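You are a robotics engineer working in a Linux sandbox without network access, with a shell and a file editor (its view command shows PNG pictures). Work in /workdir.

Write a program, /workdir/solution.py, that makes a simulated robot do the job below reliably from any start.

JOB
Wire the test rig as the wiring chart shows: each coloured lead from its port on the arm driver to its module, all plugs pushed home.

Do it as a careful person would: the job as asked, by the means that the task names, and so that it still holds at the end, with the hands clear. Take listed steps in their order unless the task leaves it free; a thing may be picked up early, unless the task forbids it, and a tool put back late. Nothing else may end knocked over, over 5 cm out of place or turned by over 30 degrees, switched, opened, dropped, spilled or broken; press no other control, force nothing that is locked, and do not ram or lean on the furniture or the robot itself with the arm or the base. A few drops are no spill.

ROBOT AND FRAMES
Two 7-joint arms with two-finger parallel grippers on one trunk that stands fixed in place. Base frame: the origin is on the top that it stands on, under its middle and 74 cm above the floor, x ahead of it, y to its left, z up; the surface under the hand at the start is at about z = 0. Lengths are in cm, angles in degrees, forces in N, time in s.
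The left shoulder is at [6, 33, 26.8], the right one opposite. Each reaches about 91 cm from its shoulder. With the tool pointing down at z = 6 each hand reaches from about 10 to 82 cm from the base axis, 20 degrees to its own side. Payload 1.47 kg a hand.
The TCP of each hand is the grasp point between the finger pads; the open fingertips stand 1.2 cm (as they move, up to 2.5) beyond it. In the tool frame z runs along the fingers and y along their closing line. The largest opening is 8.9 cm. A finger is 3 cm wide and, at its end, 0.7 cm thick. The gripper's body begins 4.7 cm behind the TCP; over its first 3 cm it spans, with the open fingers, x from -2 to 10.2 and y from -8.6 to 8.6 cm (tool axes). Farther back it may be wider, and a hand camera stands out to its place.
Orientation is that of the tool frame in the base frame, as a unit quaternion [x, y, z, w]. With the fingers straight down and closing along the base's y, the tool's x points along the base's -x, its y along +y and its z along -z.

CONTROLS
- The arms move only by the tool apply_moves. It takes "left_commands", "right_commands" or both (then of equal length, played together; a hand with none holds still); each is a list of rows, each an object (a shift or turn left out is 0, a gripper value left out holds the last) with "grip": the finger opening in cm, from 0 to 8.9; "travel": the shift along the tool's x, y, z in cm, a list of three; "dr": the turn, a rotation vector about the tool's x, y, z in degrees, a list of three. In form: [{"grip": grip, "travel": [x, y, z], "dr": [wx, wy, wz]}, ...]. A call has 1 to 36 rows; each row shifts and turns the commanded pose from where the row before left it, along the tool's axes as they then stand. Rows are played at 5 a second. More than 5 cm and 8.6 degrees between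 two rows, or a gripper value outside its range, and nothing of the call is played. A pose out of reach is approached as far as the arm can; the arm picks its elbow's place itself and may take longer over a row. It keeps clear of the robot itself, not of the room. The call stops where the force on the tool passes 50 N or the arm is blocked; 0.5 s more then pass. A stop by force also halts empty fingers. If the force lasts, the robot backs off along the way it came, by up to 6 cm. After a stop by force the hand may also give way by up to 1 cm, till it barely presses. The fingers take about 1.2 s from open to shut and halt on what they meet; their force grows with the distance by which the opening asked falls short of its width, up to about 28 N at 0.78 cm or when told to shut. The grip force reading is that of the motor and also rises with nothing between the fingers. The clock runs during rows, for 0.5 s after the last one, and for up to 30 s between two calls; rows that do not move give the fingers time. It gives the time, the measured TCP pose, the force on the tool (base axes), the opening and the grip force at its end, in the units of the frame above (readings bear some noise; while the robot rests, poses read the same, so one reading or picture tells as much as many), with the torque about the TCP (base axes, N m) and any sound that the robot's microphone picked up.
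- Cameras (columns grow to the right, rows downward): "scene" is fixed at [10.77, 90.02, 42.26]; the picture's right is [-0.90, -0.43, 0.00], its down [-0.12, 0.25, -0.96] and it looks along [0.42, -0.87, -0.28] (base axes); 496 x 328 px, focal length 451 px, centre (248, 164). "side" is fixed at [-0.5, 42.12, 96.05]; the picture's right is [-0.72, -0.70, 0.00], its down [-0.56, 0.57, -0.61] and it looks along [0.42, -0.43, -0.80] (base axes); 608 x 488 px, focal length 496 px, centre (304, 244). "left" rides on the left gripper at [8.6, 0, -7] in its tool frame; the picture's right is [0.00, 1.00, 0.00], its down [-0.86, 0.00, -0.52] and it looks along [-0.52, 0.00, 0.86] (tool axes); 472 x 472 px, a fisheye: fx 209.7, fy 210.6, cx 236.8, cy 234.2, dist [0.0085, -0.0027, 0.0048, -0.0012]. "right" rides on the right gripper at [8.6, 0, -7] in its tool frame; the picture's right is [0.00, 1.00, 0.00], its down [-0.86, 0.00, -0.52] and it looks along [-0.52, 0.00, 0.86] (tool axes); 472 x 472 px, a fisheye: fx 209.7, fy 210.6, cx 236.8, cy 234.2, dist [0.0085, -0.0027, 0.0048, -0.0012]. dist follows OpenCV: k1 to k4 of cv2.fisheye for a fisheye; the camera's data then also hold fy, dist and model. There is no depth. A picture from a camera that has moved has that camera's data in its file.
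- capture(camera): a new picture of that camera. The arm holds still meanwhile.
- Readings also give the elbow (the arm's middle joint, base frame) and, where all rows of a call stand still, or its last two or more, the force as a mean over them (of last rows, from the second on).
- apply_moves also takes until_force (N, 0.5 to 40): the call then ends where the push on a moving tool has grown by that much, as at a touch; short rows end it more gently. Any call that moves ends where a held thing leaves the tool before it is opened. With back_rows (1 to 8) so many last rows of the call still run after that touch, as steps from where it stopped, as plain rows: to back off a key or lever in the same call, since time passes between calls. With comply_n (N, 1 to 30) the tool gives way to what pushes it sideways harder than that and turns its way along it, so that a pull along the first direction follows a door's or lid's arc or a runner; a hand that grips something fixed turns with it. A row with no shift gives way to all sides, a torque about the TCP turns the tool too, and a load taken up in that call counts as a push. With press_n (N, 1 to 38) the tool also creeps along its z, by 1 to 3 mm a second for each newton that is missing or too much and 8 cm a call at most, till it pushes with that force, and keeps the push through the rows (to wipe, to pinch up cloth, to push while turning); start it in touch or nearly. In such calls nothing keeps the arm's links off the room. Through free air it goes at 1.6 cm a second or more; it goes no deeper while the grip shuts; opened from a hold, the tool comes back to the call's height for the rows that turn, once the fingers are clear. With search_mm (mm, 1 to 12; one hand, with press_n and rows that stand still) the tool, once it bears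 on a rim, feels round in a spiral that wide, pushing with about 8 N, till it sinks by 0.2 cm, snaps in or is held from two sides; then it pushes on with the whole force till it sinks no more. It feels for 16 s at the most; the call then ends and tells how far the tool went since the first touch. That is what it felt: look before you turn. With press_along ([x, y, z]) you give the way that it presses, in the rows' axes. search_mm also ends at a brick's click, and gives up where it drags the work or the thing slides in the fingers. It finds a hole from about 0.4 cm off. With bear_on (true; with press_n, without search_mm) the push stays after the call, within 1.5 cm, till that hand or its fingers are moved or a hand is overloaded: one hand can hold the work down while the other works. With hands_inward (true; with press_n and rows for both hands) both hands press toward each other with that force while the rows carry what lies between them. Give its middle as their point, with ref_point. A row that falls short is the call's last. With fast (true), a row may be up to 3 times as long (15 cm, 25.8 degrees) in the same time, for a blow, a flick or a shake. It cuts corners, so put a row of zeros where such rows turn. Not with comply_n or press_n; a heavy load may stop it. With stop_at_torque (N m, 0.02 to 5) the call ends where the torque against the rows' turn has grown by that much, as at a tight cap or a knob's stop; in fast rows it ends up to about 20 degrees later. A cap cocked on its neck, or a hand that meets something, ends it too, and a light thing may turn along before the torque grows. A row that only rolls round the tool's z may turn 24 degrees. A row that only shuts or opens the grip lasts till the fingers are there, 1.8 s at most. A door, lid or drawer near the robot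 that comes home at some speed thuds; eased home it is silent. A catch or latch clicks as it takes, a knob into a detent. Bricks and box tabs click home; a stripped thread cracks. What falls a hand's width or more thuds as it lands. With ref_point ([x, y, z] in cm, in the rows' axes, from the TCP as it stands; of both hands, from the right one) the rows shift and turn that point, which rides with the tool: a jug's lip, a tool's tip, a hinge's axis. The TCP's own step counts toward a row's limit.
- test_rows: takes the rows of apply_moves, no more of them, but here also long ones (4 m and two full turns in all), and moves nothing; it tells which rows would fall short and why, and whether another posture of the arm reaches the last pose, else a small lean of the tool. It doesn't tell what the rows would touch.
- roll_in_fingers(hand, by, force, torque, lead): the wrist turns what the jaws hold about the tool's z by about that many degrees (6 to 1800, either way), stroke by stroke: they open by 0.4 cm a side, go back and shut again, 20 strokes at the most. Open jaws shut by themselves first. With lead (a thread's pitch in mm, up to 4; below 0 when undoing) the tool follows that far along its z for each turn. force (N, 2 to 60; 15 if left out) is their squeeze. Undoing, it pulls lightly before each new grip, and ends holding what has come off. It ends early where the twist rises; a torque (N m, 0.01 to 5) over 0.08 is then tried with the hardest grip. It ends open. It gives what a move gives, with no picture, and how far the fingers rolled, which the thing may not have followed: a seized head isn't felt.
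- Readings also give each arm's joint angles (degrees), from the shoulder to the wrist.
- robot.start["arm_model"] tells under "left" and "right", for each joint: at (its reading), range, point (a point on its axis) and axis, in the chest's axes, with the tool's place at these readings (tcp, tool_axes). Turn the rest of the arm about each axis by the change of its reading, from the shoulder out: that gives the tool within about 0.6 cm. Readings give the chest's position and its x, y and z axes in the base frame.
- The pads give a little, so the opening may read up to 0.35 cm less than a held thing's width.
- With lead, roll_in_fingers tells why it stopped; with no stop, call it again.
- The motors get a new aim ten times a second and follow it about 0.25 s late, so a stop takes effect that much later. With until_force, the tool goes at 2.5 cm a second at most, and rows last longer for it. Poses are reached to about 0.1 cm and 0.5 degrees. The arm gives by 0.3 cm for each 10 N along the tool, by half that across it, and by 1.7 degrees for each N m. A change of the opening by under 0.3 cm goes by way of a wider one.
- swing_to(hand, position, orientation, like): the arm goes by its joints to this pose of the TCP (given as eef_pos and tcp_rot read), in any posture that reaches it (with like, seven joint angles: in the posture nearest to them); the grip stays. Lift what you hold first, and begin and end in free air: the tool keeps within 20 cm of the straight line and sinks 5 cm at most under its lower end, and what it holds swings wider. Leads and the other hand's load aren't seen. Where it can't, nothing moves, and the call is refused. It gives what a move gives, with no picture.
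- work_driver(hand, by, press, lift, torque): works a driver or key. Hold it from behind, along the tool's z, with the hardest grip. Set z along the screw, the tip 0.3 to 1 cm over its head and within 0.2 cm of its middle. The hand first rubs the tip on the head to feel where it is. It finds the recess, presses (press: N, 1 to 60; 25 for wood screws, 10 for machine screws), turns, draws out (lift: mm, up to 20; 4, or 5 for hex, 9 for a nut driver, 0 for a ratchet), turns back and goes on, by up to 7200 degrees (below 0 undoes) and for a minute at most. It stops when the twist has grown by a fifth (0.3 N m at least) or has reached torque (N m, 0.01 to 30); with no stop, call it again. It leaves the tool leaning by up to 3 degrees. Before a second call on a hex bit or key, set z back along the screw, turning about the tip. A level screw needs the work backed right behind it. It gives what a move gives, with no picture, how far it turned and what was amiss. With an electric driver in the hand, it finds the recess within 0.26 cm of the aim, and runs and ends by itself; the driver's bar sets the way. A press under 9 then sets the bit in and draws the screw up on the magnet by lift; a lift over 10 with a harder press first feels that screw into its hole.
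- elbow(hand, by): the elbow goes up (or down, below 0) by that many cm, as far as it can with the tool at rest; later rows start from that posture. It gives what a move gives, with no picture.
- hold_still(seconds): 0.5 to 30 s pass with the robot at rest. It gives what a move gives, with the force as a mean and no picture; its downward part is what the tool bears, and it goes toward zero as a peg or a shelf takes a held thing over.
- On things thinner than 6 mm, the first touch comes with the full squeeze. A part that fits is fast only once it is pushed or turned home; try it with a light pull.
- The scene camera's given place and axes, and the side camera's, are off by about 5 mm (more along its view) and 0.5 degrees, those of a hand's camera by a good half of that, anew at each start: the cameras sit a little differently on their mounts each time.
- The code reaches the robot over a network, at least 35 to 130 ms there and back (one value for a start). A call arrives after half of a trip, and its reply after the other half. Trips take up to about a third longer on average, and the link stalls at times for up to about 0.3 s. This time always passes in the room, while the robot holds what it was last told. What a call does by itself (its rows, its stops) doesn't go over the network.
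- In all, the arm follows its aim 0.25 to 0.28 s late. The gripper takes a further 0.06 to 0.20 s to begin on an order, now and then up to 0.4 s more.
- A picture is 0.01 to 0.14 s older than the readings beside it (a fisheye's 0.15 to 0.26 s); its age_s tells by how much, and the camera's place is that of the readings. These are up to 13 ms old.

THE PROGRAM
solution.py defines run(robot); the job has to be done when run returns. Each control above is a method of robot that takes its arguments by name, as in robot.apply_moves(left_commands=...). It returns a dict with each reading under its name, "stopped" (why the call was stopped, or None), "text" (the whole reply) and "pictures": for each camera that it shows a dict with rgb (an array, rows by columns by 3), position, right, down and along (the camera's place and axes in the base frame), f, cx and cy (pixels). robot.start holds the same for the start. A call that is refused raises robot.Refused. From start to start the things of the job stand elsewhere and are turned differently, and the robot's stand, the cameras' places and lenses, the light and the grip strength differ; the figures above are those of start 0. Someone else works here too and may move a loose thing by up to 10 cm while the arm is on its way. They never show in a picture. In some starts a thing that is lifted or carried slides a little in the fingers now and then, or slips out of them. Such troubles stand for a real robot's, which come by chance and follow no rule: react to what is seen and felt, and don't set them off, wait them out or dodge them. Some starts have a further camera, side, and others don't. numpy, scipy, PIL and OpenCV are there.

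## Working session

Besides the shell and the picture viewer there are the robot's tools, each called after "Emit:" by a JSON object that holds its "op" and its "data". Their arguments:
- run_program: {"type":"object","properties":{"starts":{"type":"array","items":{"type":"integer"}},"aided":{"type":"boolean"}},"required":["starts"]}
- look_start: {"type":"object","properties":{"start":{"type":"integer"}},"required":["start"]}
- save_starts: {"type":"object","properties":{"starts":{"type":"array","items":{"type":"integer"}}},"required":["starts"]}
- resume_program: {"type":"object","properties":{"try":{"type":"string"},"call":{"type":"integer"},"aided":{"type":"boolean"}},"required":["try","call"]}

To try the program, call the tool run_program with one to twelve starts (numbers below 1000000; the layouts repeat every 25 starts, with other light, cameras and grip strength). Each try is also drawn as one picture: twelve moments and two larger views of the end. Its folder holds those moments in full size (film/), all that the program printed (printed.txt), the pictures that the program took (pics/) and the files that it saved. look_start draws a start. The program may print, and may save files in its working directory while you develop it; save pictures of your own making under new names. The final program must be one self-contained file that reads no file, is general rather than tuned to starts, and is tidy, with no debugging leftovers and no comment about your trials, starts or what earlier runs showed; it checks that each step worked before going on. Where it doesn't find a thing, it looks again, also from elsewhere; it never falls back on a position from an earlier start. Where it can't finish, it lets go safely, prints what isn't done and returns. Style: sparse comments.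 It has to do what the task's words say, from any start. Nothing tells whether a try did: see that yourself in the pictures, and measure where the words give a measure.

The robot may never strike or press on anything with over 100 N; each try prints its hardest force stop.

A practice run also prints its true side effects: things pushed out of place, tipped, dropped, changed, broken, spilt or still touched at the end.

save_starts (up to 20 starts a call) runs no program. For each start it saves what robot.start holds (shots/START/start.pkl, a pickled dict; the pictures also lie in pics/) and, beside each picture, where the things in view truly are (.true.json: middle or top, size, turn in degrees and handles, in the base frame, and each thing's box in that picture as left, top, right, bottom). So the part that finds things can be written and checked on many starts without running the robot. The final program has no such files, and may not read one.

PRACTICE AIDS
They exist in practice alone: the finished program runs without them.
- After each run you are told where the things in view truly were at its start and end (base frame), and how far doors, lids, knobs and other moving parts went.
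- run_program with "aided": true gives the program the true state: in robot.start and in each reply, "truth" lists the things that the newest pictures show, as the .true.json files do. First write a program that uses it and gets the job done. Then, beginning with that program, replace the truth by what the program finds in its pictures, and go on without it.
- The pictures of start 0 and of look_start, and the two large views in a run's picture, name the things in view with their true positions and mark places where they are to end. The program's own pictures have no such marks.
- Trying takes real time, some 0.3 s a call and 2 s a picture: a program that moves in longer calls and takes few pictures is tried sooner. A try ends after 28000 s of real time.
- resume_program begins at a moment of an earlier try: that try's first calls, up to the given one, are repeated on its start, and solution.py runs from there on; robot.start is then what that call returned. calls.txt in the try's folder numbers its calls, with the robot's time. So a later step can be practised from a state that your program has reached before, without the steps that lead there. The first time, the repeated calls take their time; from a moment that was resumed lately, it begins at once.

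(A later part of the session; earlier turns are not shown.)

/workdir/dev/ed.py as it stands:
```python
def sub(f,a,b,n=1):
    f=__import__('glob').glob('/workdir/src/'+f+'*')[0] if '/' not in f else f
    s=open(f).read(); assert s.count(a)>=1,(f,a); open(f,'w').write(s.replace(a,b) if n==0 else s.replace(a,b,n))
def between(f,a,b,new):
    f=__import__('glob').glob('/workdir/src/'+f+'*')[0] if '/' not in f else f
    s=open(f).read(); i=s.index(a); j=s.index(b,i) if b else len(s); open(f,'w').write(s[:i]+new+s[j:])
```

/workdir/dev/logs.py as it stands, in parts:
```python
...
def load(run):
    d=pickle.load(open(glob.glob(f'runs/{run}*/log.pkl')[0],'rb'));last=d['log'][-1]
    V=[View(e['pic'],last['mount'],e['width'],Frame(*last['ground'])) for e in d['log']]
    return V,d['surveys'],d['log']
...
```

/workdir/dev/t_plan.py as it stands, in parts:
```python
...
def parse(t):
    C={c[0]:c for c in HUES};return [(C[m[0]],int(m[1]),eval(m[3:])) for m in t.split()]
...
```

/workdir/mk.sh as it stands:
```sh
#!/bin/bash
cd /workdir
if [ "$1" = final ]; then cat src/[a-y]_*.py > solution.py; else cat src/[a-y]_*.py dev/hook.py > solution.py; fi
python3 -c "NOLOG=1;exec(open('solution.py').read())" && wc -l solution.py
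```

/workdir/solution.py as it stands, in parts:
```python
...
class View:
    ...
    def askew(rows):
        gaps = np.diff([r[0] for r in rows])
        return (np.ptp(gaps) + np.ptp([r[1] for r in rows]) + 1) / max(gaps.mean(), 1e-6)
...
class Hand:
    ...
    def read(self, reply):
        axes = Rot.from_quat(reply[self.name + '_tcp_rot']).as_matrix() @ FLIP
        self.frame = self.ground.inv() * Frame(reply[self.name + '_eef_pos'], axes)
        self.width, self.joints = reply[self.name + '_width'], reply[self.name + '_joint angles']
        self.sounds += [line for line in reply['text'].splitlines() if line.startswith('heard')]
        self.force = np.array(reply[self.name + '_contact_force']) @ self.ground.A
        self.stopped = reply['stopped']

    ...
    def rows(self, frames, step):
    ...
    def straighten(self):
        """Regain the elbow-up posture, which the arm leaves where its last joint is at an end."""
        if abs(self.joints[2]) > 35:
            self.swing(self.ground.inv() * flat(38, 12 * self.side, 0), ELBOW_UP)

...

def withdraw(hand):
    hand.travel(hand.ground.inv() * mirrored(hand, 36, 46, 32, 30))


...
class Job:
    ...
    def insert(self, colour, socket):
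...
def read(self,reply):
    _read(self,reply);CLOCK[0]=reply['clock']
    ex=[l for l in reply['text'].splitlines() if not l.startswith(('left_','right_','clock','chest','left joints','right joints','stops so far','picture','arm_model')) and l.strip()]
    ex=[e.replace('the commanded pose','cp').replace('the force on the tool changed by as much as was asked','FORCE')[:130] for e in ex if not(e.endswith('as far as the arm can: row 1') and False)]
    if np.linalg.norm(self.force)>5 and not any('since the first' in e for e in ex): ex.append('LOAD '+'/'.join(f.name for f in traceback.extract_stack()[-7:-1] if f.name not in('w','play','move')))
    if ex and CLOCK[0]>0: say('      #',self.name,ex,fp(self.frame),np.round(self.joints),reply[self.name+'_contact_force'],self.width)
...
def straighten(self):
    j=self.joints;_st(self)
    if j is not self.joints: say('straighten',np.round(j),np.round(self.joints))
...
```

```bash
cd /workdir; cat dev/sum.sh; dev/sum.sh 034 200 | grep -v -E "stop2: FORCE|improve" | cut -c1-220 | head -150
```

```text
#!/bin/bash
for d in /workdir/runs/$1*; do echo "## $d $(tail -1 $d/printed.txt)"; python3 - $d/log.txt ${2:-190} <<'P'
import sys,re
line='';W=int(sys.argv[2]);last=''
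for l in open(sys.argv[1]):
    l=l.rstrip();t=l[:10].split('/')[-1].strip();r=l[10:].strip()
    if l.startswith('        ') and '#' not in l[:20]: continue
    m=re.search(r"===== \('(\w)\w+', (\d), (.*)\) (\w+)",l)
    if m:
        line+=' %s%s>%s%s'%(m[1],m[2],m[3].replace(' ',''),'' if m[4]=='True' else '!');continue
    if re.search(r'find_rig|read_chart \{|adjust|fit_plug|check_hold True|take True|carry True|press 1|insert True|__init__ S\d+ True|heard: snap|ways \[\(\(1.95, 0, -0.3, 0\)|straighten|improve',l):
        if 'improve' in l and not last: last=1;print('  ',r[:W])
        if '__init__' in l: line+=' '+r.split()[1]
        continue
    if line: print('  ',line);line=''
    r=r.replace('left hand out of reach, approached as far as the arm can','OOR').replace("; cp now lies on the row's line, as far along as the tool got",'').replace('stopped in row ','stop').replace(' (left hand)','')
    print(t,re.sub(' +',' ',r)[:W])
print('  ',line,'end',t)
P
done
## /workdir/runs/034_start503 All leads are plugged in as the chart shows.
    S0 r1>(-15,-15.5) S1 y1>6 S2 y0>2 S3 g1>(-19.5,-11) S4 b1>5 S5 b0>1 S6 g0>4 S7 r1>3 S8 r0>0 S9 g1>7 S10 end bl
## /workdir/runs/034_start508 All leads are plugged in as the chart shows.
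    S0 y1>6 S1
151.3 # left ["stop6: FORCE"] (-4.26 10.34 3.35 y3 p0.2) [ 18. 3. 7. 152. -1. 25. -150.] [-0.2, 0.6, 0.3] 2.34
153.3 take False hand (-4.36 10.35 9.34 y3 p0.1) [ 19 -8 8 150 2 37 -152] w=2.34
    b1>(-19.5,-2.5)! S2
168.6 ways [((0.5, 0, -0.3, 0), (-19.5, -2.5))]
196.6 # left ["stop6: FORCE"] (-2.57 10.47 3.33 y3 p0.3) [ 31. 5. -6. 149. 1. 25. -152.] [0.3, 0.1, 0.9] 2.44
    b1>(-19.5,-2.5) S3 g0>(-15,7) S4 y0>2 S5 r1>3 S6 g0>4 S7 g1>7 S8 r0>0 S9
643.9 take False hand (-17.46 11.84 10.04 y-32 p0.3) [ 53 -40 -21 172 -18 47 -163] w=2.41
    b1>5! S10
662.3 ways [((0.5, 0, -0.3, 0), (-5, -11)), ((-0.6, 0, -0.3, 0), (-5, -11))]
    b1>5! S11
748.3 # left ['LOAD work/push_home/press'] (-2.08 24.22 6.36 y6 p-0.9) [ -89. 87. 98. 146. -82. 93. -117.] [-19.8, 5.4, 4.8] 1.63
748.3 press 0 hand (-2.08 24.22 6.36 y6 p-0.9) [ -89 87 98 146 -82 93 -117] w=1.63 plug (0.06 24.46 4.01 y6 p-0.8)
751.4 push_home True hand (-2.55 24.28 12.49 y6 p0.3) [ -90 86 108 145 -72 97 -118] w=2.37
    b0>1 S12 b1>5 S13 end bl
## /workdir/runs/034_start512 All leads are plugged in as the chart shows.
    S0 g0>(-19.5,-11) S1 g1>(-19.5,7) S2 b1>1 S3
237.3 ways [((2.4, 0, -0.3, 0), 6), ((2.4, 15, -0.22, 0), 6)]
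    y1>6 S4 b0>5 S5 y0>2 S6
406.8 ways [((2.4, 0, -0.3, 0), 3), ((2.4, 15, -0.22, 0), 3)]
    r0>3 S7 r1>(-5,11) S8 r1>0 S9 g1>4 S10 g0>7 S11 end bl
## /workdir/runs/034_start519 All leads are plugged in as the chart shows.
6.5 # left ['OOR: row 12 (row 12: joint 7 at its end (1 is at the shoulder); short by 0.6 '] (44.92 35.91 27.20 y67 p0.2) [-144. -111. 27. 117. 83. 154. 175.] [0.3, 0.0, -0.2] 8.89
7.4 # left ["OOR: row 1 (row 1: the arm would meet the robot's body; short by 0.6 cm and 7"] (44.92 35.86 27.25 y67 p0.2) [-144. -111. 27. 117. 83. 154. 175.] [-0.3, 0.3, 0.3] 8.89
8.2 # left ['OOR: row 1 (row 1: joint 7 at its end (1 is at the shoulder); short by 0.6 cm'] (44.92 35.87 27.25 y67 p0.2) [-144. -111. 27. 117. 83. 154. 175.] [-0.3, 0.6, 0.2] 8.89
    S0 g0>(-19.5,2.5) S1
    g1>(-19.5,11) S2 b0>1 S3 y0>2 S4 y1>6 S5 b1>5 S6
422.3 ways [((2.4, 0, -0.3, 0), 3), ((2.4, 15, -0.22, 0), 3)]
    r1>3 S7 r0>(-5,11) S8
546.1 ways [((-2.3, 0, -0.5, 0), (-9, 24.5)), ((-2.3, -15, -0.3, 0), (-9, 24.5))]
567.4 grip -> 0.54 at (-14.90 6.23 2.76 y-14 p0.3)
577.7 # left ["stop7: FORCE", 'LOAD carry_out/carry'] (-8.91 20.26 10.47 y-3 p0.5) [ 38. -30. -30. 164. -21. 44. -156.] [2.3, -5.9, -2.7] 0.54
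577.7 carry False hand (-8.91 20.26 10.47 y-3 p0.5) [ 38 -30 -30 164 -21 44 -156] w=0.54 plug (-10.41 20.33 8.51 y-3 p0.1)
578.6 # left ['LOAD carry_out/put_down'] (-8.95 20.27 10.49 y-3 p0.3) [ 38. -30. -30. 164. -21. 44. -156.] [3.1, -6.8, -1.9] 0.54
582.4 # left ["stop13: FORCE"] (-8.94 20.36 3.80 y-3 p0.3) [ 42. -13. -35. 167. -19. 25. -158.] [1.6, -2.8, 1.2] 0.54
584.9 # left ['LOAD carry_out/put_down/let_go'] (-9.13 20.30 9.62 y-3 p0.2) [ 38. -28. -30. 165. -21. 42. -156.] [1.8, -5.2, -2.5] 2.43
    g1>(-9,24.5)! S9
604.1 ways []
626.8 grip -> 0.32 at (-7.07 7.24 3.56 y29 p-0.1)
634.9 tug None hand (-13.00 11.29 9.87 y0 p0.5) [ 44 -27 -14 166 -10 41 -140] w=1.49
    r0>0! S10 r0>0 S11 g0>7 S12
800.7 # left ['LOAD work/push_home/press'] (-2.32 15.47 6.22 y-1 p-0.9) [ 27. -2. -10. 151. -1. 32. -164.] [-20.4, -4.5, 10.6] 1.6
800.7 press 0 hand (-2.32 15.47 6.22 y-1 p-0.9) [ 27 -2 -10 151 -1 32 -164] w=1.60 plug (0.08 15.43 3.94 y-1 p-1.3)
803.4 push_home True hand (-2.50 15.69 12.18 y-1 p0.3) [ 26 -13 -10 150 -3 43 -162] w=2.43
813.1 # left ['LOAD work/push_home/press'] (-2.32 -6.75 6.18 y-5 p-1.1) [ 37. 16. 6. 127. -2. 38. -140.] [-19.5, 0.7, 9.1] 1.62
813.1 press 0 hand (-2.32 -6.75 6.18 y-5 p-1.1) [ 37 16 6 127 -2 38 -140] w=1.62 plug (0.01 -6.94 3.96 y-5 p-0.9)
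816.0 push_home True hand (-2.33 -6.55 12.09 y-4 p-0.1) [ 36 8 7 126 -1 46 -140] w=2.38
856.4 # left ['the left tool went since the first touch: [0.46, -0.01, 0.01]', 'stop4: it sank and bears again, or is held from two sides; cp is now the measured one'] (-1.51 -2.33 6.20 y-0 p-0.8) [ 33. 12.
856.4 press 0 hand (-1.51 -2.33 6.20 y-0 p-0.8) [ 33 12 5 132 0 36 -141] w=1.61 plug (0.13 -2.36 3.70 y-0 p-0.9)
    g1>4 S13
896.8 push_home 1 hand (-2.45 -2.19 12.16 y0 p0.2) [ 25 3 15 132 -1 44 -140] w=2.41
    S14 end bl
## /workdir/runs/034_start520 All leads are plugged in as the chart shows.
    S0 r1>(-19.5,-11) S1 y1>6 S2 b1>5 S3 b0>1 S4 y0>2 S5 g0>4 S6
412.9 # left ["stop8: FORCE"] (-16.50 -8.98 3.25 y52 p0.1) [ 35. 10. 24. 143. -9. 28. -61.] [1.3, -0.1, 0.1] 1.6
    r1>3 S7 r0>0 S8 g1>7 S9 end bl
## /workdir/runs/034_start522 All leads are plugged in as the chart shows.
    S0 y0>2 S1 y1>6 S2 b0>5 S3
290.5 # left ["stop8: FORCE"] (-14.92 -0.75 3.24 y17 p0.3) [ 9. -4. 25. 161. 4. 23. -133.] [1.6, -0.8, -0.1] 1.59
301.4 # left ["stop6: FORCE"] (-7.12 13.37 10.71 y3 p0.2) [ 2. -13. 2. 152. 1. 40. -174.] [0.6, -4.7, -1.0] 1.59
301.4 carry False hand (-7.12 13.37 10.71 y3 p0.2) [ 2 -13 2 152 1 40 -174] w=1.59 plug (-5.08 13.45 8.50 y3 p0.1)
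302.2 # left ['LOAD carry_out/put_down'] (-7.13 13.47 10.72 y2 p0.2) [ 2. -13. 2. 152. 1. 40. -174.] [1.9, -5.4, -1.6] 1.59
    b1>1! S4 r1>(-19.5,11) S5
396.4 # left ['LOAD work/push_home/press'] (-2.18 -15.31 6.03 y-5 p-1.3) [ 36. 21. 3. 119. -1. 41. -145.] [-22.2, 7.1, 9.7] 1.66
396.4 press 0 hand (-2.18 -15.31 6.03 y-5 p-1.3) [ 36 21 3 119 -1 41 -145] w=1.66 plug (0.03 -15.47 3.97 y-5 p-1.0)
399.2 push_home True hand (-2.35 -15.26 11.96 y-5 p0.1) [ 35 13 4 119 -1 47 -146] w=2.39
    b1>1 S6 r0>3 S7 g1>4 S8 g0>7 S9 r1>0 S10 end bl
## /workdir/runs/034_start523 All leads are plugged in as the chart shows.
    S0 y1>(-19.5,-2.5) S1 b0>5 S2 b1>1 S3 y1>2 S4 y0>6 S5 g1>4 S6 r0>3 S7 r1>0 S8 g0>7 S9 end bl
## /workdir/runs/034_start531 All leads are plugged in as the chart shows.
    S0 r1>(-19.5,15.5) S1 b0>1 S2 y1>2 S3 y0>6 S4 b1>5 S5 r0>3 S6 g1>4 S7 g0>7 S8 r1>0 S9 end bl
## /workdir/runs/034_start534 All leads are plugged in as the chart shows.
    S0 y0>2 S1 y1>6 S2 r1>(-19.5,11) S3 g0>4 S4
301.7 ways [((2.4, 15, -0.22, 0), 7), ((2.9, 15, -0.22, 0), 7)]
    g1>7 S5 b1>5 S6
464.4 # left ["stop3: FORCE"] (-12.73 5.59 3.02 y35 p0.3) [ 0. -5. 42. 161. 8. 23. -109.] [-0.5, 0.0, 0.6] 1.62
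    b0>1 S7 r0>3 S8 r1>0 S9 end bl
## /workdir/runs/034_start537 All leads are plugged in as the chart shows.
    S0 g0>(-19.5,-11) S1
    g1>(-19.5,11) S2
187.8 ways [((2.4, 0, -0.3, 0), 6), ((2.4, 15, -0.22, 0), 6)]
    y1>6 S3 b1>5 S4 b0>1 S5 y0>2 S6 r0>3 S7 r1>(-5,11) S8
555.2 # left ["stop4: FORCE"] (-16.51 4.26 3.58 y-1 p-0.1) [ 58. -8. -11. 164. -4. 24. -131.] [-0.1, -0.4, 2.0] 2.36
557.4 take False hand (-16.44 4.38 9.54 y-1 p-0.1) [ 56 -21 -10 162 -6 39 -130] w=2.39
    g1>4! S9 r1>0 S10
633.6 ways [((0.5, 0, -0.3, 0), (-19.5, 2.5)), ((-0.6, 0, -0.3, 0), (-19.5, 2.5))]
660.2 # left ["stop4: FORCE"] (-17.15 3.29 10.92 y-0 p0.8) [ 56. -24. -7. 161. -5. 41. -127.] [-0.2, 0.4, -0.1] 1.63
660.2 carry False hand (-17.15 3.29 10.92 y-0 p0.8) [ 56 -24 -7 161 -5 41 -127] w=1.63 plug (-16.47 3.26 8.69 y-0 p1.2)
665.0 # left ["stop14: FORCE"] (-16.97 3.27 3.44 y-0 p-0.3) [ 57. -7. -9. 163. -2. 24. -130.] [0.3, -1.1, 1.2] 1.63
    g1>4! S11 g1>4 S12 g0>7 S13
819.5 # left ['LOAD work/push_home/press'] (-2.12 -6.75 6.16 y-3 p-1.0) [ 23. 18. 21. 126. -10. 39. -133.] [-20.0, 5.7, 9.3] 1.58
819.5 press 0 hand (-2.12 -6.75 6.16 y-3 p-1.0) [ 23 18 21 126 -10 39 -133] w=1.58 plug (0.13 -6.86 3.93 y-3 p-1.2)
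822.4 push_home True hand (-2.16 -6.61 12.18 y-3 p-0.1) [ 21 10 23 125 -5 46 -136] w=2.39
833.4 # left ['LOAD work/push_home/press'] (-2.14 15.36 6.07 y3 p-1.1) [ 7. -1. 10. 150. 0. 32. -160.] [-19.5, 2.1, 11.6] 1.59
833.4 press 0 hand (-2.14 15.36 6.07 y3 p-1.1) [ 7 -1 10 150 0 32 -160] w=1.59 plug (0.09 15.51 3.94 y3 p-1.1)
836.2 push_home True hand (-2.22 15.10 12.03 y4 p0.1) [ 8 -12 10 149 3 42 -161] w=2.40
    S14 end bl
## /workdir/runs/034_start545 All leads are plugged in as the chart shows.
    S0 y1>6 S1 b1>5 S2 b0>1 S3 y0>2 S4 g0>4 S5
    g1>(-5,-11) S6
399.8 ways [((2.4, 0, -0.3, 0), 3), ((2.4, 15, -0.22, 0), 3)]
    r0>3 S7 r1>0 S8 g1>7 S9 end bl
## /workdir/runs/034_start556 All leads are plugged in as the chart shows.
    S0 r1>(-19.5,15.5) S1 b0>1 S2 y1>2 S3 y0>6 S4 b1>5 S5 r0>3 S6 g1>4 S7 g0>7 S8 r1>0 S9 end bl
```

```bash
cd /workdir; cat src/a_core.py src/b_rig.py src/b_zchart.py
```

```text
"""Wire the test rig: read the chart, then put each lead's plugs into their sockets."""
import itertools
from collections import Counter, defaultdict
from contextlib import suppress
from functools import cached_property, lru_cache
from math import comb, dist

import cv2
import numpy as np
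from scipy import ndimage as ndi
from scipy.optimize import least_squares
from scipy.spatial.transform import Rotation as Rot

# Rig frame: origin on the table under the middle of the driver's face, x into the face, y to the left.
SOCKETS = np.array([24.5, 15.5, 6.9, 2.3, -2.3, -6.9, -15.5, -24.5])
PORTS, MODULES = (2, 3, 4, 5), (0, 1, 6, 7)
SOCKET_Z, BOX_TOP, RIG_HALF = 4.0, 7.0, 29.0

# Plug frame: origin in the middle of the body's front face, x along the pin.
BODY, HALF, TAIL, PIN, WIRE = 3.0, 0.8, 4.1, 0.9, 0.2
LENGTH, KNOTS = 38., 61  # the wire between the plugs, and how many points stand for it
HUES = {'red': 0, 'yellow': 50, 'green': 140, 'blue': 220}
UP = np.array([0., 0., 1.])


def wrap(a):
    return (a + 180) % 360 - 180


def turn(yaw, pitch=0., roll=0.):
    """Heading, nose-up pitch and roll as a matrix."""
    y, p, r = np.radians([yaw, -pitch, roll])
    cy, sy, cp, sp, cr, sr = np.cos(y), np.sin(y), np.cos(p), np.sin(p), np.cos(r), np.sin(r)
    return np.array([[cy * cp, cy * sp * sr - sy * cr, cy * sp * cr + sy * sr],
                     [sy * cp, sy * sp * sr + cy * cr, sy * sp * cr - cy * sr],
                     [-sp, cp * sr, cp * cr]])


class Frame:
    def __init__(self, origin=(0, 0, 0), axes=np.eye(3)):
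        self.o, self.A = np.array(origin, float), np.array(axes, float)

    def out(self, p):
        return np.asarray(p, float) @ self.A.T + self.o

    def into(self, p):
        return (np.asarray(p, float) - self.o) @ self.A

    def __mul__(self, other):
        return Frame(self.out(other.o), self.A @ other.A)

    def __add__(self, shift):
        return Frame(self.o + shift, self.A)

    def inv(self):
        return Frame(self.into([0, 0, 0]), self.A.T)

    @property
    def yaw(self):
        return np.degrees(np.arctan2(self.A[1, 0], self.A[0, 0]))

    @property
    def pitch(self):
        return np.degrees(np.arcsin(np.clip(self.A[2, 0], -1, 1)))


def posed(x, y, z, yaw=0., pitch=0.):
    return Frame([x, y, z], turn(yaw, pitch))


def flat(x, y, yaw, z=0.):
    return posed(x, y, z, yaw)


def grid(xs, ys, z):
    x, y = np.meshgrid(xs, ys, indexing='ij')
    return np.stack([x, y, np.full(x.shape, float(z))], -1)


def peak(m):
    """Row, column (to a fraction of a cell) and height of a map's highest point."""
    i, j = np.unravel_index(np.argmax(m), m.shape)

    def shift(v):
        return 0.5 * (v[0] - v[2]) / min(v[0] - 2 * v[1] + v[2], -1e-9) if len(v) == 3 else 0.
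    return i + shift(m[max(i - 1, 0):i + 2, j]), j + shift(m[i, max(j - 1, 0):j + 2]), float(m[i, j])


class View:
    """A hand camera's picture; mount is that camera's error on its mount, shared by all its views."""

    def __init__(self, picture, mount, opening, ground):
        self.rgb = np.ascontiguousarray(picture['rgb'], np.uint8)
        self.gray = cv2.cvtColor(self.rgb, cv2.COLOR_RGB2GRAY).astype(np.float32)
        self.given = ground.inv() * Frame(picture['position'], np.array([picture[k] for k in ('right', 'down', 'along')]).T)
        self.f = np.array([picture['f'], picture.get('fy', picture['f'])])
        self.c = np.array([picture['cx'], picture['cy']])
        self.k = np.array(picture['dist'])
        self.mount, self.opening = mount, opening

    def pose(self, mount=None):
        e = self.mount if mount is None else mount
        return self.given * Frame(e[:3], Rot.from_rotvec(e[3:], degrees=True).as_matrix())

    def stretch(self, angle):
        t, k = angle * angle, self.k
        return 1 + t * (k[0] + t * (k[1] + t * (k[2] + t * k[3])))

    def pixel(self, p, pose=None):
        q = (pose or self.pose()).into(p)
        r = np.hypot(q[..., 0], q[..., 1]) + 1e-9
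        angle = np.minimum(np.arctan2(r, q[..., 2]), 1.5)
        return q[..., :2] * (angle * self.stretch(angle) / r)[..., None] * self.f + self.c

    def ray(self, uv):
        m = (np.asarray(uv, float) - self.c) / self.f
        d = np.hypot(m[..., 0], m[..., 1]) + 1e-9
        angle = d
        for _ in range(5):
            angle = d / self.stretch(angle)
        return np.concatenate([m * (np.sin(angle) / d)[..., None], np.cos(angle)[..., None]], -1) @ self.pose().A.T

    def on_level(self, uv, z):
        o, d = self.pose().o, self.ray(uv)
        return o + d * ((z - o[2]) / np.minimum(d[..., 2], -1e-3))[..., None]

    def sample(self, p, image=None, how=cv2.INTER_LINEAR):
        image = self.gray if image is None else image
        uv = np.resize(self.pixel(p).astype(np.float32), (p.size // 3000 + 1, 1000, 2))
        values = cv2.remap(image, uv, None, how, borderMode=cv2.BORDER_REPLICATE).reshape(-1, *image.shape[2:])
        return values[:p.size // 3].reshape(*p.shape[:-1], *image.shape[2:])

    @cached_property
    def clear(self):
        """Pixels inside the lens's circle that the hand's own parts don't hide."""
        h, w = self.gray.shape
        mask = cv2.circle(np.zeros((h, w), np.uint8), (w // 2, h // 2), w // 2 - 5, 1, -1)
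        camera = Frame([-8.6, 0, 7], [[0, 0.856, 0.517], [1, 0, 0], [0, 0.517, -0.856]])
        gap, tip = self.opening / 2 - 0.4, 1.7 if self.opening > 8 else 2.9
        parts = [((-1.9, 1.9), (gap, gap + 1.6), (-tip, 3)), ((-1.9, 1.9), (gap, gap + 2.6), (2.2 - tip, 3)),
                 ((-2.3, 2.3), (gap, gap + 4), (3.6 - tip, 4.5)), ((-2.3, 2.3), (0, 9), (5 - tip, 5)),
                 ((-2.5, 2.5), (0, 9), (3.9, 9))]
        for part, side in itertools.product(parts, (1, -1)):
            corners = np.array(list(itertools.product(*[np.linspace(*p, 4) for p in part]))) * [1, side, 1]
            cv2.fillConvexPoly(mask, cv2.convexHull(self.pixel(corners, camera).round().astype(np.int32)), 0)
        mask[int(self.pixel([-2.5, 0, 3.9], camera)[1]):] = 0
        return mask

    def shows(self, p):
        u, v = np.moveaxis(np.clip(self.pixel(p).round().astype(int), 0, len(self.clear) - 1), -1, 0)
        return self.clear[v, u] > 0

    @cached_property
    def colours(self):
        """For each lead's colour, the share of each pixel that it covers."""
        rgb = self.rgb.astype(np.float32)
        lit = rgb[(self.clear > 0) & (self.gray > np.median(self.gray[self.clear > 0]))]
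        white = np.median(lit, 0)
        rgb = rgb / white
        hue, saturation, _ = cv2.split(cv2.cvtColor(rgb, cv2.COLOR_RGB2HSV))
        chroma = rgb.max(-1) - rgb.min(-1)
        thin = cv2.morphologyEx(chroma, cv2.MORPH_TOPHAT, np.ones((6, 6), np.uint8))
        vivid = (saturation > 0.28) & (chroma > 0.13) | (thin > np.maximum(0.06, 0.6 * chroma))
        shares = {}
        for name, wanted in HUES.items():
            core = (vivid & (abs(wrap(hue - wanted)) < (12 if name == 'yellow' else 25))).astype(np.uint8)
            near = cv2.dilate(core, np.ones((3, 3), np.uint8)) * (abs(wrap(hue - wanted)) < 45)
            level = cv2.dilate(chroma * core, np.ones((5, 5), np.uint8))
            shares[name] = (near * np.clip((chroma / np.maximum(level, 0.1) - 0.5) * 2 + 0.5, 0, 1)).astype(np.float32)
        return shares


def detail(image, res, blur):
    image = np.log(image + 25)
    return cv2.GaussianBlur(image, (0, 0), blur / res) - cv2.GaussianBlur(image, (0, 0), 1 / res)


def driver_pattern(res):
    """The driver's lid from above, rows along the rig's x and columns along its y, with a margin."""
    fine = 0.025
    xs, ys = np.arange(0, 8.6, fine), np.arange(-11.6, 11.6, fine)
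    lid = np.full((len(xs), len(ys)), 120, np.uint8)
    lid[np.ix_(xs < 7.2, abs(ys) < 9.7)] = 40
    words = [('ARM DRIVER', 5.5, 0, 1.25, 10.8)] + [(str(n + 1), 1.15, SOCKETS[s], 1.35, 0.95) for n, s in enumerate(PORTS)]
    for text, x, y, high, wide in words:
        ink = cv2.putText(np.zeros((90, 600), np.uint8), text, (10, 70), cv2.FONT_HERSHEY_SIMPLEX, 2, 220, 7)
        u, v, w, h = cv2.boundingRect(ink)
        ink = cv2.resize(ink[v:v + h, u:u + w], (round(wide / fine), round(high / fine)))[::-1, ::-1]
        i, j = round((x - high / 2) / fine), round((y - wide / 2 - ys[0]) / fine)
        spot = lid[i:i + ink.shape[0], j:j + ink.shape[1]]
        np.maximum(spot, ink, out=spot)
    lid = detail(lid.astype(np.float32), fine, 0.3)
    step = round(res / fine)
    return np.ascontiguousarray(lid[::step, ::step]), ys[0]


def find_rig(view):
    """Rough pose of the rig from the driver's lid, and the quality of the match."""
    def match(around, yaws, res, reach_x, reach_y):
        pattern, y0 = driver_pattern(res)
        xs, ys = np.arange(-reach_x, reach_x + 8.6, res), np.arange(y0 - reach_y, reach_y - y0, res)
        found = []
        for yaw in yaws:
            frame = around * flat(0, 0, yaw)
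            top = detail(view.sample(frame.out(grid(xs, ys, BOX_TOP))), res, 0.25)
            i, j, score = peak(cv2.matchTemplate(top, pattern, cv2.TM_CCOEFF_NORMED))
            found.append((frame * flat(i * res - reach_x, j * res - reach_y, 0), score))
        return max(found, key=lambda f: f[1])

    eye = view.pose().o
    rough, _ = match(flat(eye[0] + 15, eye[1], 0), np.arange(-36, 37, 3), 0.3, 24, 33)
    return match(rough, np.arange(-3, 3.1, 0.5), 0.1, 1, 1)


def socket_at(s, out=0.):
    return np.array([-out, SOCKETS[s], SOCKET_Z])


def face_patch(view, rig, middle, wide, high, res):
    """The rig's face around a point as seen from straight ahead."""
    u, v = np.meshgrid(np.arange(-wide, wide + res / 2, res), np.arange(-high, high + res / 2, res))
    return view.sample(rig.out(middle + np.stack([0 * u, -u, -v], -1)), how=cv2.INTER_CUBIC)


def spot_socket(view, rig, s, reach):
    """Pixel of an empty socket near where it should be: a bright rim on the driver, a dark dot on a module."""
    res = 0.04
    eye = rig.into(view.pose().o) - socket_at(s)
    if abs(eye[1]) > -1.3 * eye[0] or not view.shows(rig.out(socket_at(s))):
        return None
    r = np.hypot(*np.meshgrid(*[np.arange(-0.64, 0.65, res)] * 2))
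    pattern = np.exp(-((r - 0.36) / 0.09) ** 2) if s in PORTS else 1 / (1 + np.exp((0.31 - r) / 0.04))
    patch = face_patch(view, rig, socket_at(s), reach + 0.64, reach + 0.64, res)
    scores = cv2.matchTemplate(patch, pattern.astype(np.float32), cv2.TM_CCOEFF_NORMED)
    i, j, score = peak(scores)
    off = (np.array([j, i]) - (len(scores) - 1) / 2) * res
    if score < (0.6 if s in PORTS else 0.82) or abs(off).max() > reach - res:
        return None
    return view.pixel(rig.out(socket_at(s) - [0, *off]))


def adjust(rig, views, mount, reach):
    """Fit the rig's pose and the camera's mount error (in place) to the sockets seen; also counts those that agree."""
    seen = [(view, socket_at(s), uv) for view in views for s in range(len(SOCKETS))
            if (uv := spot_socket(view, rig, s, reach)) is not None]
    if len(seen) < 4:
        return rig, 0

    def misses(x):
        return np.array([view.pixel(flat(*x[:3]).out(p), view.pose(x[3:])) - uv for view, p, uv in seen])

    x = np.r_[rig.o[:2], rig.yaw, mount]
    for scale in (2, 0.3):
        x = least_squares(lambda x: np.r_[misses(x).ravel(), x[3:] * 0.4], x, loss='cauchy', f_scale=scale).x
    mount[:] = x[3:]
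    return flat(*x[:3]), (np.hypot(*misses(x).T) < 0.7).sum()


def word(patch):
    """Dark lettering cut out of a patch and brought to one size, with its ratio of width to height."""
    ink = np.clip(1 - patch / np.median(patch), 0, 1)
    ink /= max(np.percentile(ink, 97), 0.05)
    rows = ndi.gaussian_filter1d(ink.mean(1), 1)
    bands, _ = ndi.label(rows > 0.4 * rows[len(rows) // 3:-len(rows) // 3].max())
    middle = bands[len(rows) // 3:-len(rows) // 3]
    ink = ink[bands == np.bincount(middle, middle > 0).argmax()]
    columns = np.flatnonzero(ink.mean(0) > 0.22)
    if len(ink) < 5 or len(columns) < 10:
        return None
    ink = ink[:, columns[0]:columns[-1] + 1]
    picture = cv2.GaussianBlur(cv2.resize(ink, (96, 16), interpolation=cv2.INTER_AREA), (0, 0), 1.6, sigmaY=0.8)
    picture -= picture.mean()
    return picture / np.linalg.norm(picture), ink.shape[1] / len(ink)


def module_name(views, s):
    """The name on a module's front, from the view that shows it best."""
    middle = socket_at(s) + [0, 0, 1.7]
    corners = middle + [[0, y, z] for y in np.linspace(-3, 3, 7) for z in (-0.7, 0.7)]

    def size(view):
        return view.shows(corners).all() * cv2.contourArea(cv2.convexHull(view.pixel(corners).astype(np.float32)))
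    best = max(views, key=size)
    return word(face_patch(best, Frame(), middle, 2.96, 0.92, 0.04)) if size(best) > 150 else None


def chart_rows(view):
    """The chart's rows from the top down: the lead's colour and the module's name at the end of its bar."""
    res = 0.08
    u, v = np.meshgrid(np.arange(34, -34, -res), np.arange(50, 6, -res))
    wall = np.stack([np.full(u.shape, 30.), u, v], -1)
    shown = view.shows(wall)
    bars = []
    for colour in HUES:
        painted = (view.sample(wall, view.colours[colour]) > 0.5) & shown
        count, _, stats, middles = cv2.connectedComponentsWithStats(painted.astype(np.uint8))
        bars.append([(middles[n, 1], stats[n, 0] + stats[n, 2], colour) for n in range(1, count)
                     if stats[n, 2] > max(15, 1.5 * stats[n, 3])][:12])

    def askew(rows):
        gaps = np.diff([r[0] for r in rows])
        return (np.ptp(gaps) + np.ptp([r[1] for r in rows]) + 1) / max(gaps.mean(), 1e-6)
    charts = [rows for rows in map(sorted, itertools.product(*bars)) if askew(rows) < 0.5]
    if not charts:
        return None
    rows = min(charts, key=lambda rows: rows[0][1] * -1 / (rows[-1][0] - rows[0][0]) + askew(rows))
    gap = (rows[-1][0] - rows[0][0]) / 3
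    gray, found = view.sample(wall, how=cv2.INTER_CUBIC), []
    for row, end, colour in rows:
        box = np.s_[max(round(row - 0.33 * gap), 0):round(row + 0.33 * gap) + 1, round(end + 0.08 * gap):round(end + 2.5 * gap)]
        found.append((colour, word(gray[box]) if gray[box].size and shown[box].mean() > 0.97 else None))
    return found


def read_chart(view, views):
    """Each colour's port and module socket, or None where the reading isn't sure."""
    rows, names = chart_rows(view), [module_name(views, s) for s in MODULES]
    if rows is None or any(w is None for w in names + [w for _, w in rows]):
        return None
    alike = np.array([[(a[0] * b[0]).sum() - 0.5 * abs(np.log(a[1] / b[1])) for b in names] for _, a in rows])
    second, best = sorted((alike[range(4), p].sum(), p) for p in itertools.permutations(range(4)))[-2:]
    if best[0] - second[0] < 0.2 or alike[range(4), best[1]].min() < 0.3:
        return None
    return {colour: (port, MODULES[m]) for (colour, _), port, m in zip(rows, PORTS, best[1])}
```

```bash
cd /workdir; head -12 runs/034_start519/log.txt | cut -c1-260; head -8 runs/034_start519/calls.txt | cut -c1-300; ls shots | wc -l; python3 - <<'E'
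import pickle,glob,numpy as np
for f in sorted(glob.glob('shots/*/start.pkl'),key=lambda f:int(f.split('/')[1])):
    s=pickle.load(open(f,'rb'))
    print(f.split('/')[1],np.round(s['left_eef_pos']),np.round(s['left_joint angles']),np.round(s['right_eef_pos']),np.round(s['right_joint angles']))
E
```

```text
   4/  6.5       # left ['left hand out of reach, approached as far as the arm can: row 12 (row 12: joint 7 at its end (1 is at the shoulder); short by 0.6 '] (44.92 35.91 27.20 y67 p0.2) [-144. -111.   27.  117.   83.  154.  175.] [0.3, 0.0, -0.2] 8.89
   5/  7.4       # left ["left hand out of reach, approached as far as the arm can: row 1 (row 1: the arm would meet the robot's body; short by 0.6 cm and 7"] (44.92 35.86 27.25 y67 p0.2) [-144. -111.   27.  117.   83.  154.  175.] [-0.3, 0.3, 0.3] 8.89
   6/  8.2       # left ['left hand out of reach, approached as far as the arm can: row 1 (row 1: joint 7 at its end (1 is at the shoulder); short by 0.6 cm'] (44.92 35.87 27.25 y67 p0.2) [-144. -111.   27.  117.   83.  154.  175.] [-0.3, 0.6, 0.2] 8.89
  11/ 12.1 find_rig (42.19 7.06 0.00 y0 p0.0) 0.79
  16/ 20.5 straighten [ -94. -105.   38.  119.   76.  143.  148.] [  29.  -18.    4.  131.    1.   66. -148.]
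  20/ 23.4 find_rig (42.19 6.90 0.00 y0 p0.0) 0.76
  43/ 39.7 adjust (42.49 7.09 0.00 y0 p0.0) 16 [ 0.14  0.13 -0.01 -0.16 -0.12 -0.14]
  52/ 46.3 read_chart {'yellow': (2, 6), 'red': (3, 0), 'green': (4, 7), 'blue': (5, 1)}
  96/ 63.4 __init__ S0 True
        red   None (-9.05 -22.00 0.88 y-37 p-0.1) q0.93 | None (-4.79 -16.23 0.83 y-37 p-0.5) q0.93 L=38.2
        yellowNone (-3.97 -2.62 0.86 y21 p0.3) q0.92 | None (-1.36 -9.38 0.88 y21 p-0.1) q0.89 L=38.2
        green None (-2.40 15.96 0.84 y11 p0.1) q0.93 | None (-3.84 23.02 0.83 y11 p-0.2) q0.93 L=38.0
1 3.3 s apply_moves
2 6.5 s apply_moves
3 7.4 s apply_moves
4 8.2 s apply_moves
5 11.0 s apply_moves
6 12.1 s hold_still
7 12.2 s capture
8 13.9 s apply_moves
25
0 [39. 25. 31.] [  73.  -42.  -43.  128.  -27.   86. -139.] [49. -6. 34.] [  10.    6.   23.   92.   -2.   83. -146.]
1 [41. 34. 27.] [-54. -35.  42. 132.  23.  76. 157.] [39. -5. 29.] [  37.  -10.    3.  116.    0.   73. -140.]
2 [38. 26. 32.] [  40.  -32.  -21.  129.  -11.   81. -156.] [39. -3. 33.] [  38.   -6.    4.  107.    0.   80. -138.]
3 [43. 42. 33.] [-61. -26.  38. 120.  16.  82. 152.] [46. -0. 28.] [  26.    8.   14.   99.   -2.   73. -139.]
4 [36. 29. 34.] [  65.  -47.  -36.  127.  -26.   94. -143.] [39. -4. 29.] [  38.   -8.    4.  116.    0.   72. -139.]
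5 [37. 28. 35.] [  67.  -46.  -36.  125.  -25.   94. -143.] [39. -7. 30.] [  38.  -11.    1.  118.    0.   74. -141.]
6 [33. 22. 38.] [  66.  -41.  -26.  122.  -17.   95. -136.] [39. -5. 29.] [  36.  -10.    4.  117.    1.   73. -140.]
7 [45. 49. 33.] [-79. -20.  48. 113.  15.  81. 145.] [39. -3. 32.] [  81.   -8.  -36.  108.   -5.   78. -134.]
8 [48. 37. 29.] [-53. -16.  43. 119.  11.  73. 165.] [38. -9. 30.] [  49.  -16.  -11.  122.   -3.   74. -141.]
9 [33. 20. 38.] [  66.  -39.  -26.  122.  -16.   94. -136.] [39. -5. 36.] [  36.  -10.    3.  105.    1.   84. -140.]
10 [40. 24. 28.] [  68.  -36.  -42.  132.  -24.   78. -143.] [46. -5. 35.] [  24.    3.   12.   94.   -1.   83. -144.]
11 [35. 30. 35.] [  80.  -59.  -40.  126.  -34.  104. -133.] [ 38. -10.  37.] [  47.  -16.   -9.  109.   -2.   86. -142.]
12 [39. 25. 34.] [  82.  -46.  -45.  123.  -31.   93. -134.] [49. -7. 35.] [  10.    6.   22.   90.   -2.   85. -148.]
13 [40. 35. 33.] [-51. -34.  35. 125.  19.  84. 157.] [46. -4. 35.] [  27.    4.    9.   93.   -1.   83. -144.]
14 [44. 46. 35.] [-65. -20.  38. 112.  12.  84. 150.] [46. -2. 32.] [  25.    6.   14.   94.   -2.   80. -141.]
15 [40. 32. 31.] [  46.  -34.  -33.  130.  -18.   81. -160.] [39. -4. 28.] [  37.   -7.    4.  117.    1.   70. -139.]
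16 [36. 29. 36.] [  66.  -47.  -36.  125.  -25.   96. -143.] [ 38. -11.  37.] [  53.  -18.  -15.  112.   -5.   86. -141.]
17 [37. 28. 31.] [  48.  -39.  -28.  133.  -18.   83. -153.] [57. -5. 27.] [   4.   23.   31.   82.  -12.   78. -144.]
18 [40. 34. 28.] [  59.  -43.  -46.  133.  -29.   82. -153.] [38. -8. 34.] [  44.  -14.   -5.  112.   -1.   82. -141.]
19 [39. 24. 32.] [  82.  -44.  -46.  124.  -30.   90. -135.] [38. -9. 38.] [  47.  -15.   -9.  107.   -2.   87. -141.]
20 [36. 29. 37.] [  81.  -54.  -40.  121.  -32.  103. -134.] [ 38. -10.  34.] [  48.  -16.  -10.  115.   -3.   81. -141.]
21 [40. 35. 28.] [-47. -33.  35. 132.  19.  77. 159.] [50. -2. 34.] [  15.   13.   24.   84.   -5.   84. -142.]
22 [37. 54. 34.] [-52. -21.  15. 119.   5.  82. 141.] [32.  4. 38.] [  51.   -4.    4.   97.    0.   87. -125.]
23 [41. 30. 29.] [  47.  -32.  -34.  131.  -18.   78. -158.] [39. -4. 34.] [  38.   -8.    3.  108.    0.   80. -139.]
24 [37. 32. 33.] [  60.  -46.  -39.  129.  -27.   91. -149.] [39. -6. 34.] [  35.  -10.    4.  110.    1.   80. -141.]
```

```bash
cd /workdir; python3 - <<'E'
import pickle,glob,re,numpy as np
from scipy.spatial.transform import Rotation as R
s=pickle.load(open('shots/0/start.pkl','rb'))
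m=s['arm_model']['left'];print(m.keys() if isinstance(m,dict) else type(m))
J=m['joints'] if isinstance(m,dict) and 'joints' in m else m
for j in J: print(j)
def fk(q):
    A=np.eye(3);o=np.zeros(3);P=[]
    for j,a in zip(J,q):
        p=A@np.array(j['point'])+o;ax=A@np.array(j['axis']);P.append(p+[0,0,26.8])
        r=R.from_rotvec(ax*np.radians(a-j['at'])).as_matrix()
        A=r@A;o=r@(o-p)+p
    return np.array(P)
print(fk(s['left_joint angles']).round(1),s['left_elbow'])
res=[]
for f in sorted(glob.glob('runs/0[23]*/log.txt')):
    for l in open(f):
        mm=re.search(r'\[\s*((?:-?\d+\.?\s+){6}-?\d+\.?)\s*\]',l)
        if mm and 'straighten' not in l:
            q=[float(x) for x in mm[1].split()]
            P=fk(q);res.append((P[3,2],f,q,P[3].round(0)))
res.sort(key=lambda r:r[0])
for r in res[:25]: print(r)
E
```

```text
dict_keys(['at', 'range', 'point', 'axis', 'slides', 'tcp', 'tool_axes'])
at
range
point
axis
slides
tcp
tool_axesTraceback (most recent call last):
  File "<stdin>", line 14, in <module>
  File "<stdin>", line 10, in fk
TypeError: string indices must be integers, not 'str'
```

```bash
cd /workdir; cat > dev/elbows.py <<'E'
import pickle,glob,re,sys,numpy as np
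from scipy.spatial.transform import Rotation as R
s=pickle.load(open('shots/0/start.pkl','rb'))
m=s['arm_model']['left']
def fk(q):
    A=np.eye(3);o=np.zeros(3);P=[]
    for pt,ax,at,a in zip(m['point'],m['axis'],m['at'],q):
        p=A@np.array(pt)+o;ax=A@np.array(ax);P.append(p+[0,0,26.8])
        r=R.from_rotvec(ax*np.radians(a-at)).as_matrix()
        A=r@A;o=r@(o-p)+p
    return np.array(P)
if __name__=='__main__':
  print(m['range']);print(fk(s['left_joint angles']).round(1),s['left_elbow'])
  res=[]
  for f in sorted(glob.glob('runs/%s*/log.txt'%sys.argv[1])):
    for l in open(f):
        mm=re.search(r'\[\s*((?:-?\d+\.?\s+){6}-?\d+\.?)\s*\]',l)
        if mm and 'straighten' not in l:
            q=[float(x) for x in mm[1].split()]
            P=fk(q);res.append((round(P[3,2],1),f,l[5:10],q,P[3].round(0),P[5].round(0)))
  res.sort(key=lambda r:r[0])
  for r in res[:25]: print(*r)
E
python3 dev/elbows.py '0[23]'
```

```text
[[-175.0, 175.0], [-116.0, 118.0], [-175.0, 175.0], [-3.0, 181.0], [-175.0, 175.0], [-95.0, 178.0], [-175.0, 175.0]]
[[ 6.  33.  26.8]
 [ 6.  33.  26.8]
 [ 0.2 51.9 48.4]
 [ 4.5 50.3 51. ]
 [33.  30.3 55.5]
 [33.  30.3 55.5]
 [38.7 25.3 45.8]] [4.35, 50.3, 50.88]
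7.5 runs/028_start456/log.txt 240.4 [72477.0, 36840.0, 33098.0, 33808.0, -7886.0, 40175.0, 20899.0] [-2. 12.  7.] [-26. -14.  13.]
7.5 runs/028_start456/log.txt 240.4 [72477.0, 36840.0, 33098.0, 33808.0, -7886.0, 40175.0, 20899.0] [-2. 12.  7.] [-26. -14.  13.]
20.7 runs/034_start519/log.txt   6.5 [-144.0, -111.0, 27.0, 117.0, 83.0, 154.0, 175.0] [31. 18. 21.] [42. 29. 52.]
20.7 runs/034_start519/log.txt   7.4 [-144.0, -111.0, 27.0, 117.0, 83.0, 154.0, 175.0] [31. 18. 21.] [42. 29. 52.]
20.7 runs/034_start519/log.txt   8.2 [-144.0, -111.0, 27.0, 117.0, 83.0, 154.0, 175.0] [31. 18. 21.] [42. 29. 52.]
22.4 runs/024_start322/log.txt 334.7 [-109.0, 99.0, 92.0, 161.0, -91.0, 99.0, -142.0] [ 2. 62. 22.] [29. 40. 28.]
22.4 runs/034_start522/log.txt 517.7 [-109.0, 99.0, 92.0, 161.0, -91.0, 99.0, -142.0] [ 2. 62. 22.] [29. 40. 28.]
22.9 runs/026_start422/log.txt 406.1 [-110.0, 98.0, 92.0, 162.0, -91.0, 98.0, -142.0] [ 1. 62. 23.] [28. 40. 28.]
22.9 runs/030_start497/log.txt 338.8 [-109.0, 98.0, 92.0, 161.0, -91.0, 98.0, -142.0] [ 2. 62. 23.] [29. 40. 28.]
24.4 runs/022_start308/log.txt 302.4 [-65.0, 95.0, 92.0, 161.0, -89.0, 95.0, -131.0] [23. 57. 24.] [27. 23. 28.]
25.7 runs/030_start494/log.txt 430.2 [-63.0, 93.0, 95.0, 160.0, -87.0, 95.0, -130.0] [24. 57. 26.] [27. 22. 29.]
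26.0 runs/024_start316/log.txt 366.3 [-82.0, 92.0, 92.0, 144.0, -90.0, 92.0, -124.0] [15. 61. 26.] [38. 35. 28.]
26.0 runs/028_start466/log.txt 399.6 [-83.0, 92.0, 92.0, 144.0, -90.0, 92.0, -124.0] [15. 61. 26.] [38. 35. 28.]
26.0 runs/034_start508/log.txt 436.1 [-65.0, 92.0, 92.0, 161.0, -89.0, 92.0, -128.0] [23. 57. 26.] [27. 22. 28.]
26.5 runs/021_start307/log.txt 366.8 [-102.0, 91.0, 92.0, 157.0, -88.0, 92.0, -157.0] [ 5. 63. 26.] [31. 39. 28.]
26.9 runs/024_start314/log.txt 737.3 [32.0, 92.0, 102.0, 79.0, -95.0, 102.0, -171.0] [28. 13. 27.] [ 24. -21.  33.]
26.9 runs/030_start494/log.txt 432.1 [-61.0, 93.0, 108.0, 158.0, -74.0, 99.0, -130.0] [25. 56. 27.] [27. 22. 35.]
27.5 runs/028_start457/log.txt 441.4 [-103.0, 89.0, 92.0, 158.0, -88.0, 90.0, -158.0] [ 5. 63. 27.] [31. 39. 28.]
28.6 runs/022_start308/log.txt 306.0 [-20.0, 87.0, 93.0, 138.0, -86.0, 89.0, -122.0] [35. 38. 29.] [26.  4. 29.]
28.6 runs/034_start508/log.txt 746.9 [-90.0, 88.0, 98.0, 147.0, -82.0, 93.0, -117.0] [11. 62. 29.] [36. 38. 31.]
29.1 runs/030_start497/log.txt 356.0 [-46.0, 86.0, 93.0, 150.0, -85.0, 88.0, -135.0] [30. 50. 29.] [29. 15. 29.]
29.1 runs/034_start508/log.txt 748.3 [-89.0, 87.0, 98.0, 146.0, -82.0, 93.0, -117.0] [12. 62. 29.] [37. 37. 31.]
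29.1 runs/034_start508/log.txt 748.3 [-89.0, 87.0, 98.0, 146.0, -82.0, 93.0, -117.0] [12. 62. 29.] [37. 37. 31.]
29.8 runs/024_start322/log.txt 338.6 [-55.0, 85.0, 95.0, 133.0, -83.0, 90.0, -102.0] [27. 54. 30.] [42. 22. 31.]
29.8 runs/024_start322/log.txt 339.7 [-55.0, 85.0, 95.0, 133.0, -83.0, 90.0, -102.0] [27. 54. 30.] [42. 22. 31.]
```

```bash
cd /workdir; python3 - <<'E'
import sys; sys.path.insert(0,'dev')
from ed import *
sub('e','''        """Regain the elbow-up posture, which the arm leaves where its last joint is at an end."""
        if abs(self.joints[2]) > 35:''','''        """Regain the elbow-up posture, which the arm leaves where its last joint is at an end, and unwind that joint."""
        if abs(self.joints[2]) > 35 or self.joints[6] > 100:''')
sub('h','''def withdraw(hand):
''','''def withdraw(hand):
    hand.straighten()
''')
sub('b_z',"key=lambda rows: rows[0][1] * -1 / (rows[-1][0] - rows[0][0]) + askew(rows))","key=lambda rows: askew(rows) - rows[0][1] / (rows[-1][0] - rows[0][0]))")
E
./mk.sh final; python3 -m pyflakes solution.py 2>&1 | head; python3 - <<'E'
import ast,re,collections
s=open('/workdir/solution.py').read()
t=ast.parse(s)
names=set()
for n in ast.walk(t):
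    if isinstance(n,(ast.FunctionDef,ast.ClassDef)): names.add(n.name)
    if isinstance(n,ast.Name) and isinstance(n.ctx,ast.Store): names.add(n.id)
    if isinstance(n,ast.Attribute) and isinstance(n.ctx,ast.Store): names.add(n.attr)
    if isinstance(n,ast.alias): names.add(n.asname or n.name)
    if isinstance(n,ast.arg): names.add(n.arg)
loads=collections.Counter()
for n in ast.walk(t):
    if isinstance(n,ast.Name) and isinstance(n.ctx,ast.Load): loads[n.id]+=1
    if isinstance(n,ast.Attribute) and isinstance(n.ctx,ast.Load): loads[n.attr]+=1
print([n for n in names if not loads[n]])
# unused locals per function
for f in ast.walk(t):
    if isinstance(f,ast.FunctionDef):
        st={n.id for n in ast.walk(f) if isinstance(n,ast.Name) and isinstance(n.ctx,ast.Store)}|{a.arg for a in f.args.args}
        ld={n.id for n in ast.walk(f) if isinstance(n,ast.Name) and isinstance(n.ctx,ast.Load)}
        u=st-ld-{'_','self'}
        if u: print(f.name,u)
print(max(map(len,s.splitlines())),sum(len(l)>130 for l in s.splitlines()))
E
```

```text
1448 solution.py
python3.13: No module named pyflakes
['PIN', '_', '__init__', 'run', '__mul__', '__add__', 'on_level']
139 9
```

```bash
cd /workdir; grep -n "on_level\|\bPIN\b\|\.ray(" src/* dev/*.py | head; awk 'length>130{print FILENAME": "FNR": "$0}' src/*
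```

```text
src/a_core.py:20:BODY, HALF, TAIL, PIN, WIRE = 3.0, 0.8, 4.1, 0.9, 0.2
src/a_core.py:123:    def on_level(self, uv, z):
src/a_core.py:124:        o, d = self.pose().o, self.ray(uv)
src/d_bench.py: 124:         best = max((self.fitted(colour, tail * flat(TAIL + shift, 0, 0)) for shift in (0, -2, 2, -4)), key=lambda plug: plug.quality)
src/d_bench.py: 146:         """The cheapest smooth way of the wire's length, from one of the starts (x, y, z, heading) to goal or anywhere, and its cost."""
src/d_bench.py: 155:             new = np.dstack([x + ahead * np.cos(heading), y + ahead * np.sin(heading), np.maximum(z + rise, WIRE), heading]).reshape(-1, 4)
src/d_bench.py: 189:         ridge = ndi.uniform_filter(score.max(2), 9) * score.max(2) * (abs(self.LOW[1] + self.RES[1] * np.arange(self.SHAPE[1])) < RIG_HALF)
src/g_plan.py: 4: SPOTS = [(x, side * y) for x in (-5, -9, -15, -19.5) for y in (2.5, 7, 11, 15.5, 20, 24.5, 29) for side in (1, -1) if x < -5 or y > 7]
src/g_plan.py: 119:         self.freeing = {a: 3 if ways_in(hand, plugs[a], FRONT_GRASPS, obstacles(leads, *a)) else 8 for a in plugs if self.neighbours[a]}
src/g_plan.py: 133:         return (np.array([TAKING, TAKING_BURIED, LAYING]) @ crowding(lead.plugs[end], other.balls, lead.seen and other.seen)).tolist()
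src/h_job.py: 177:         grasps = sorted(ways, key=lambda g: grasps.index(g) + 6.5 * bool(ways[g]) + 0.5 * self.tries[colour, end] * np.random.rand())
src/h_job.py: 345:                     + max(there.pose.o[0] + 3.5, 0) + 0.15 * max(-10 - there.pose.o[0], 0) + max(abs(there.middle[1]) - RIG_HALF, 0)
```

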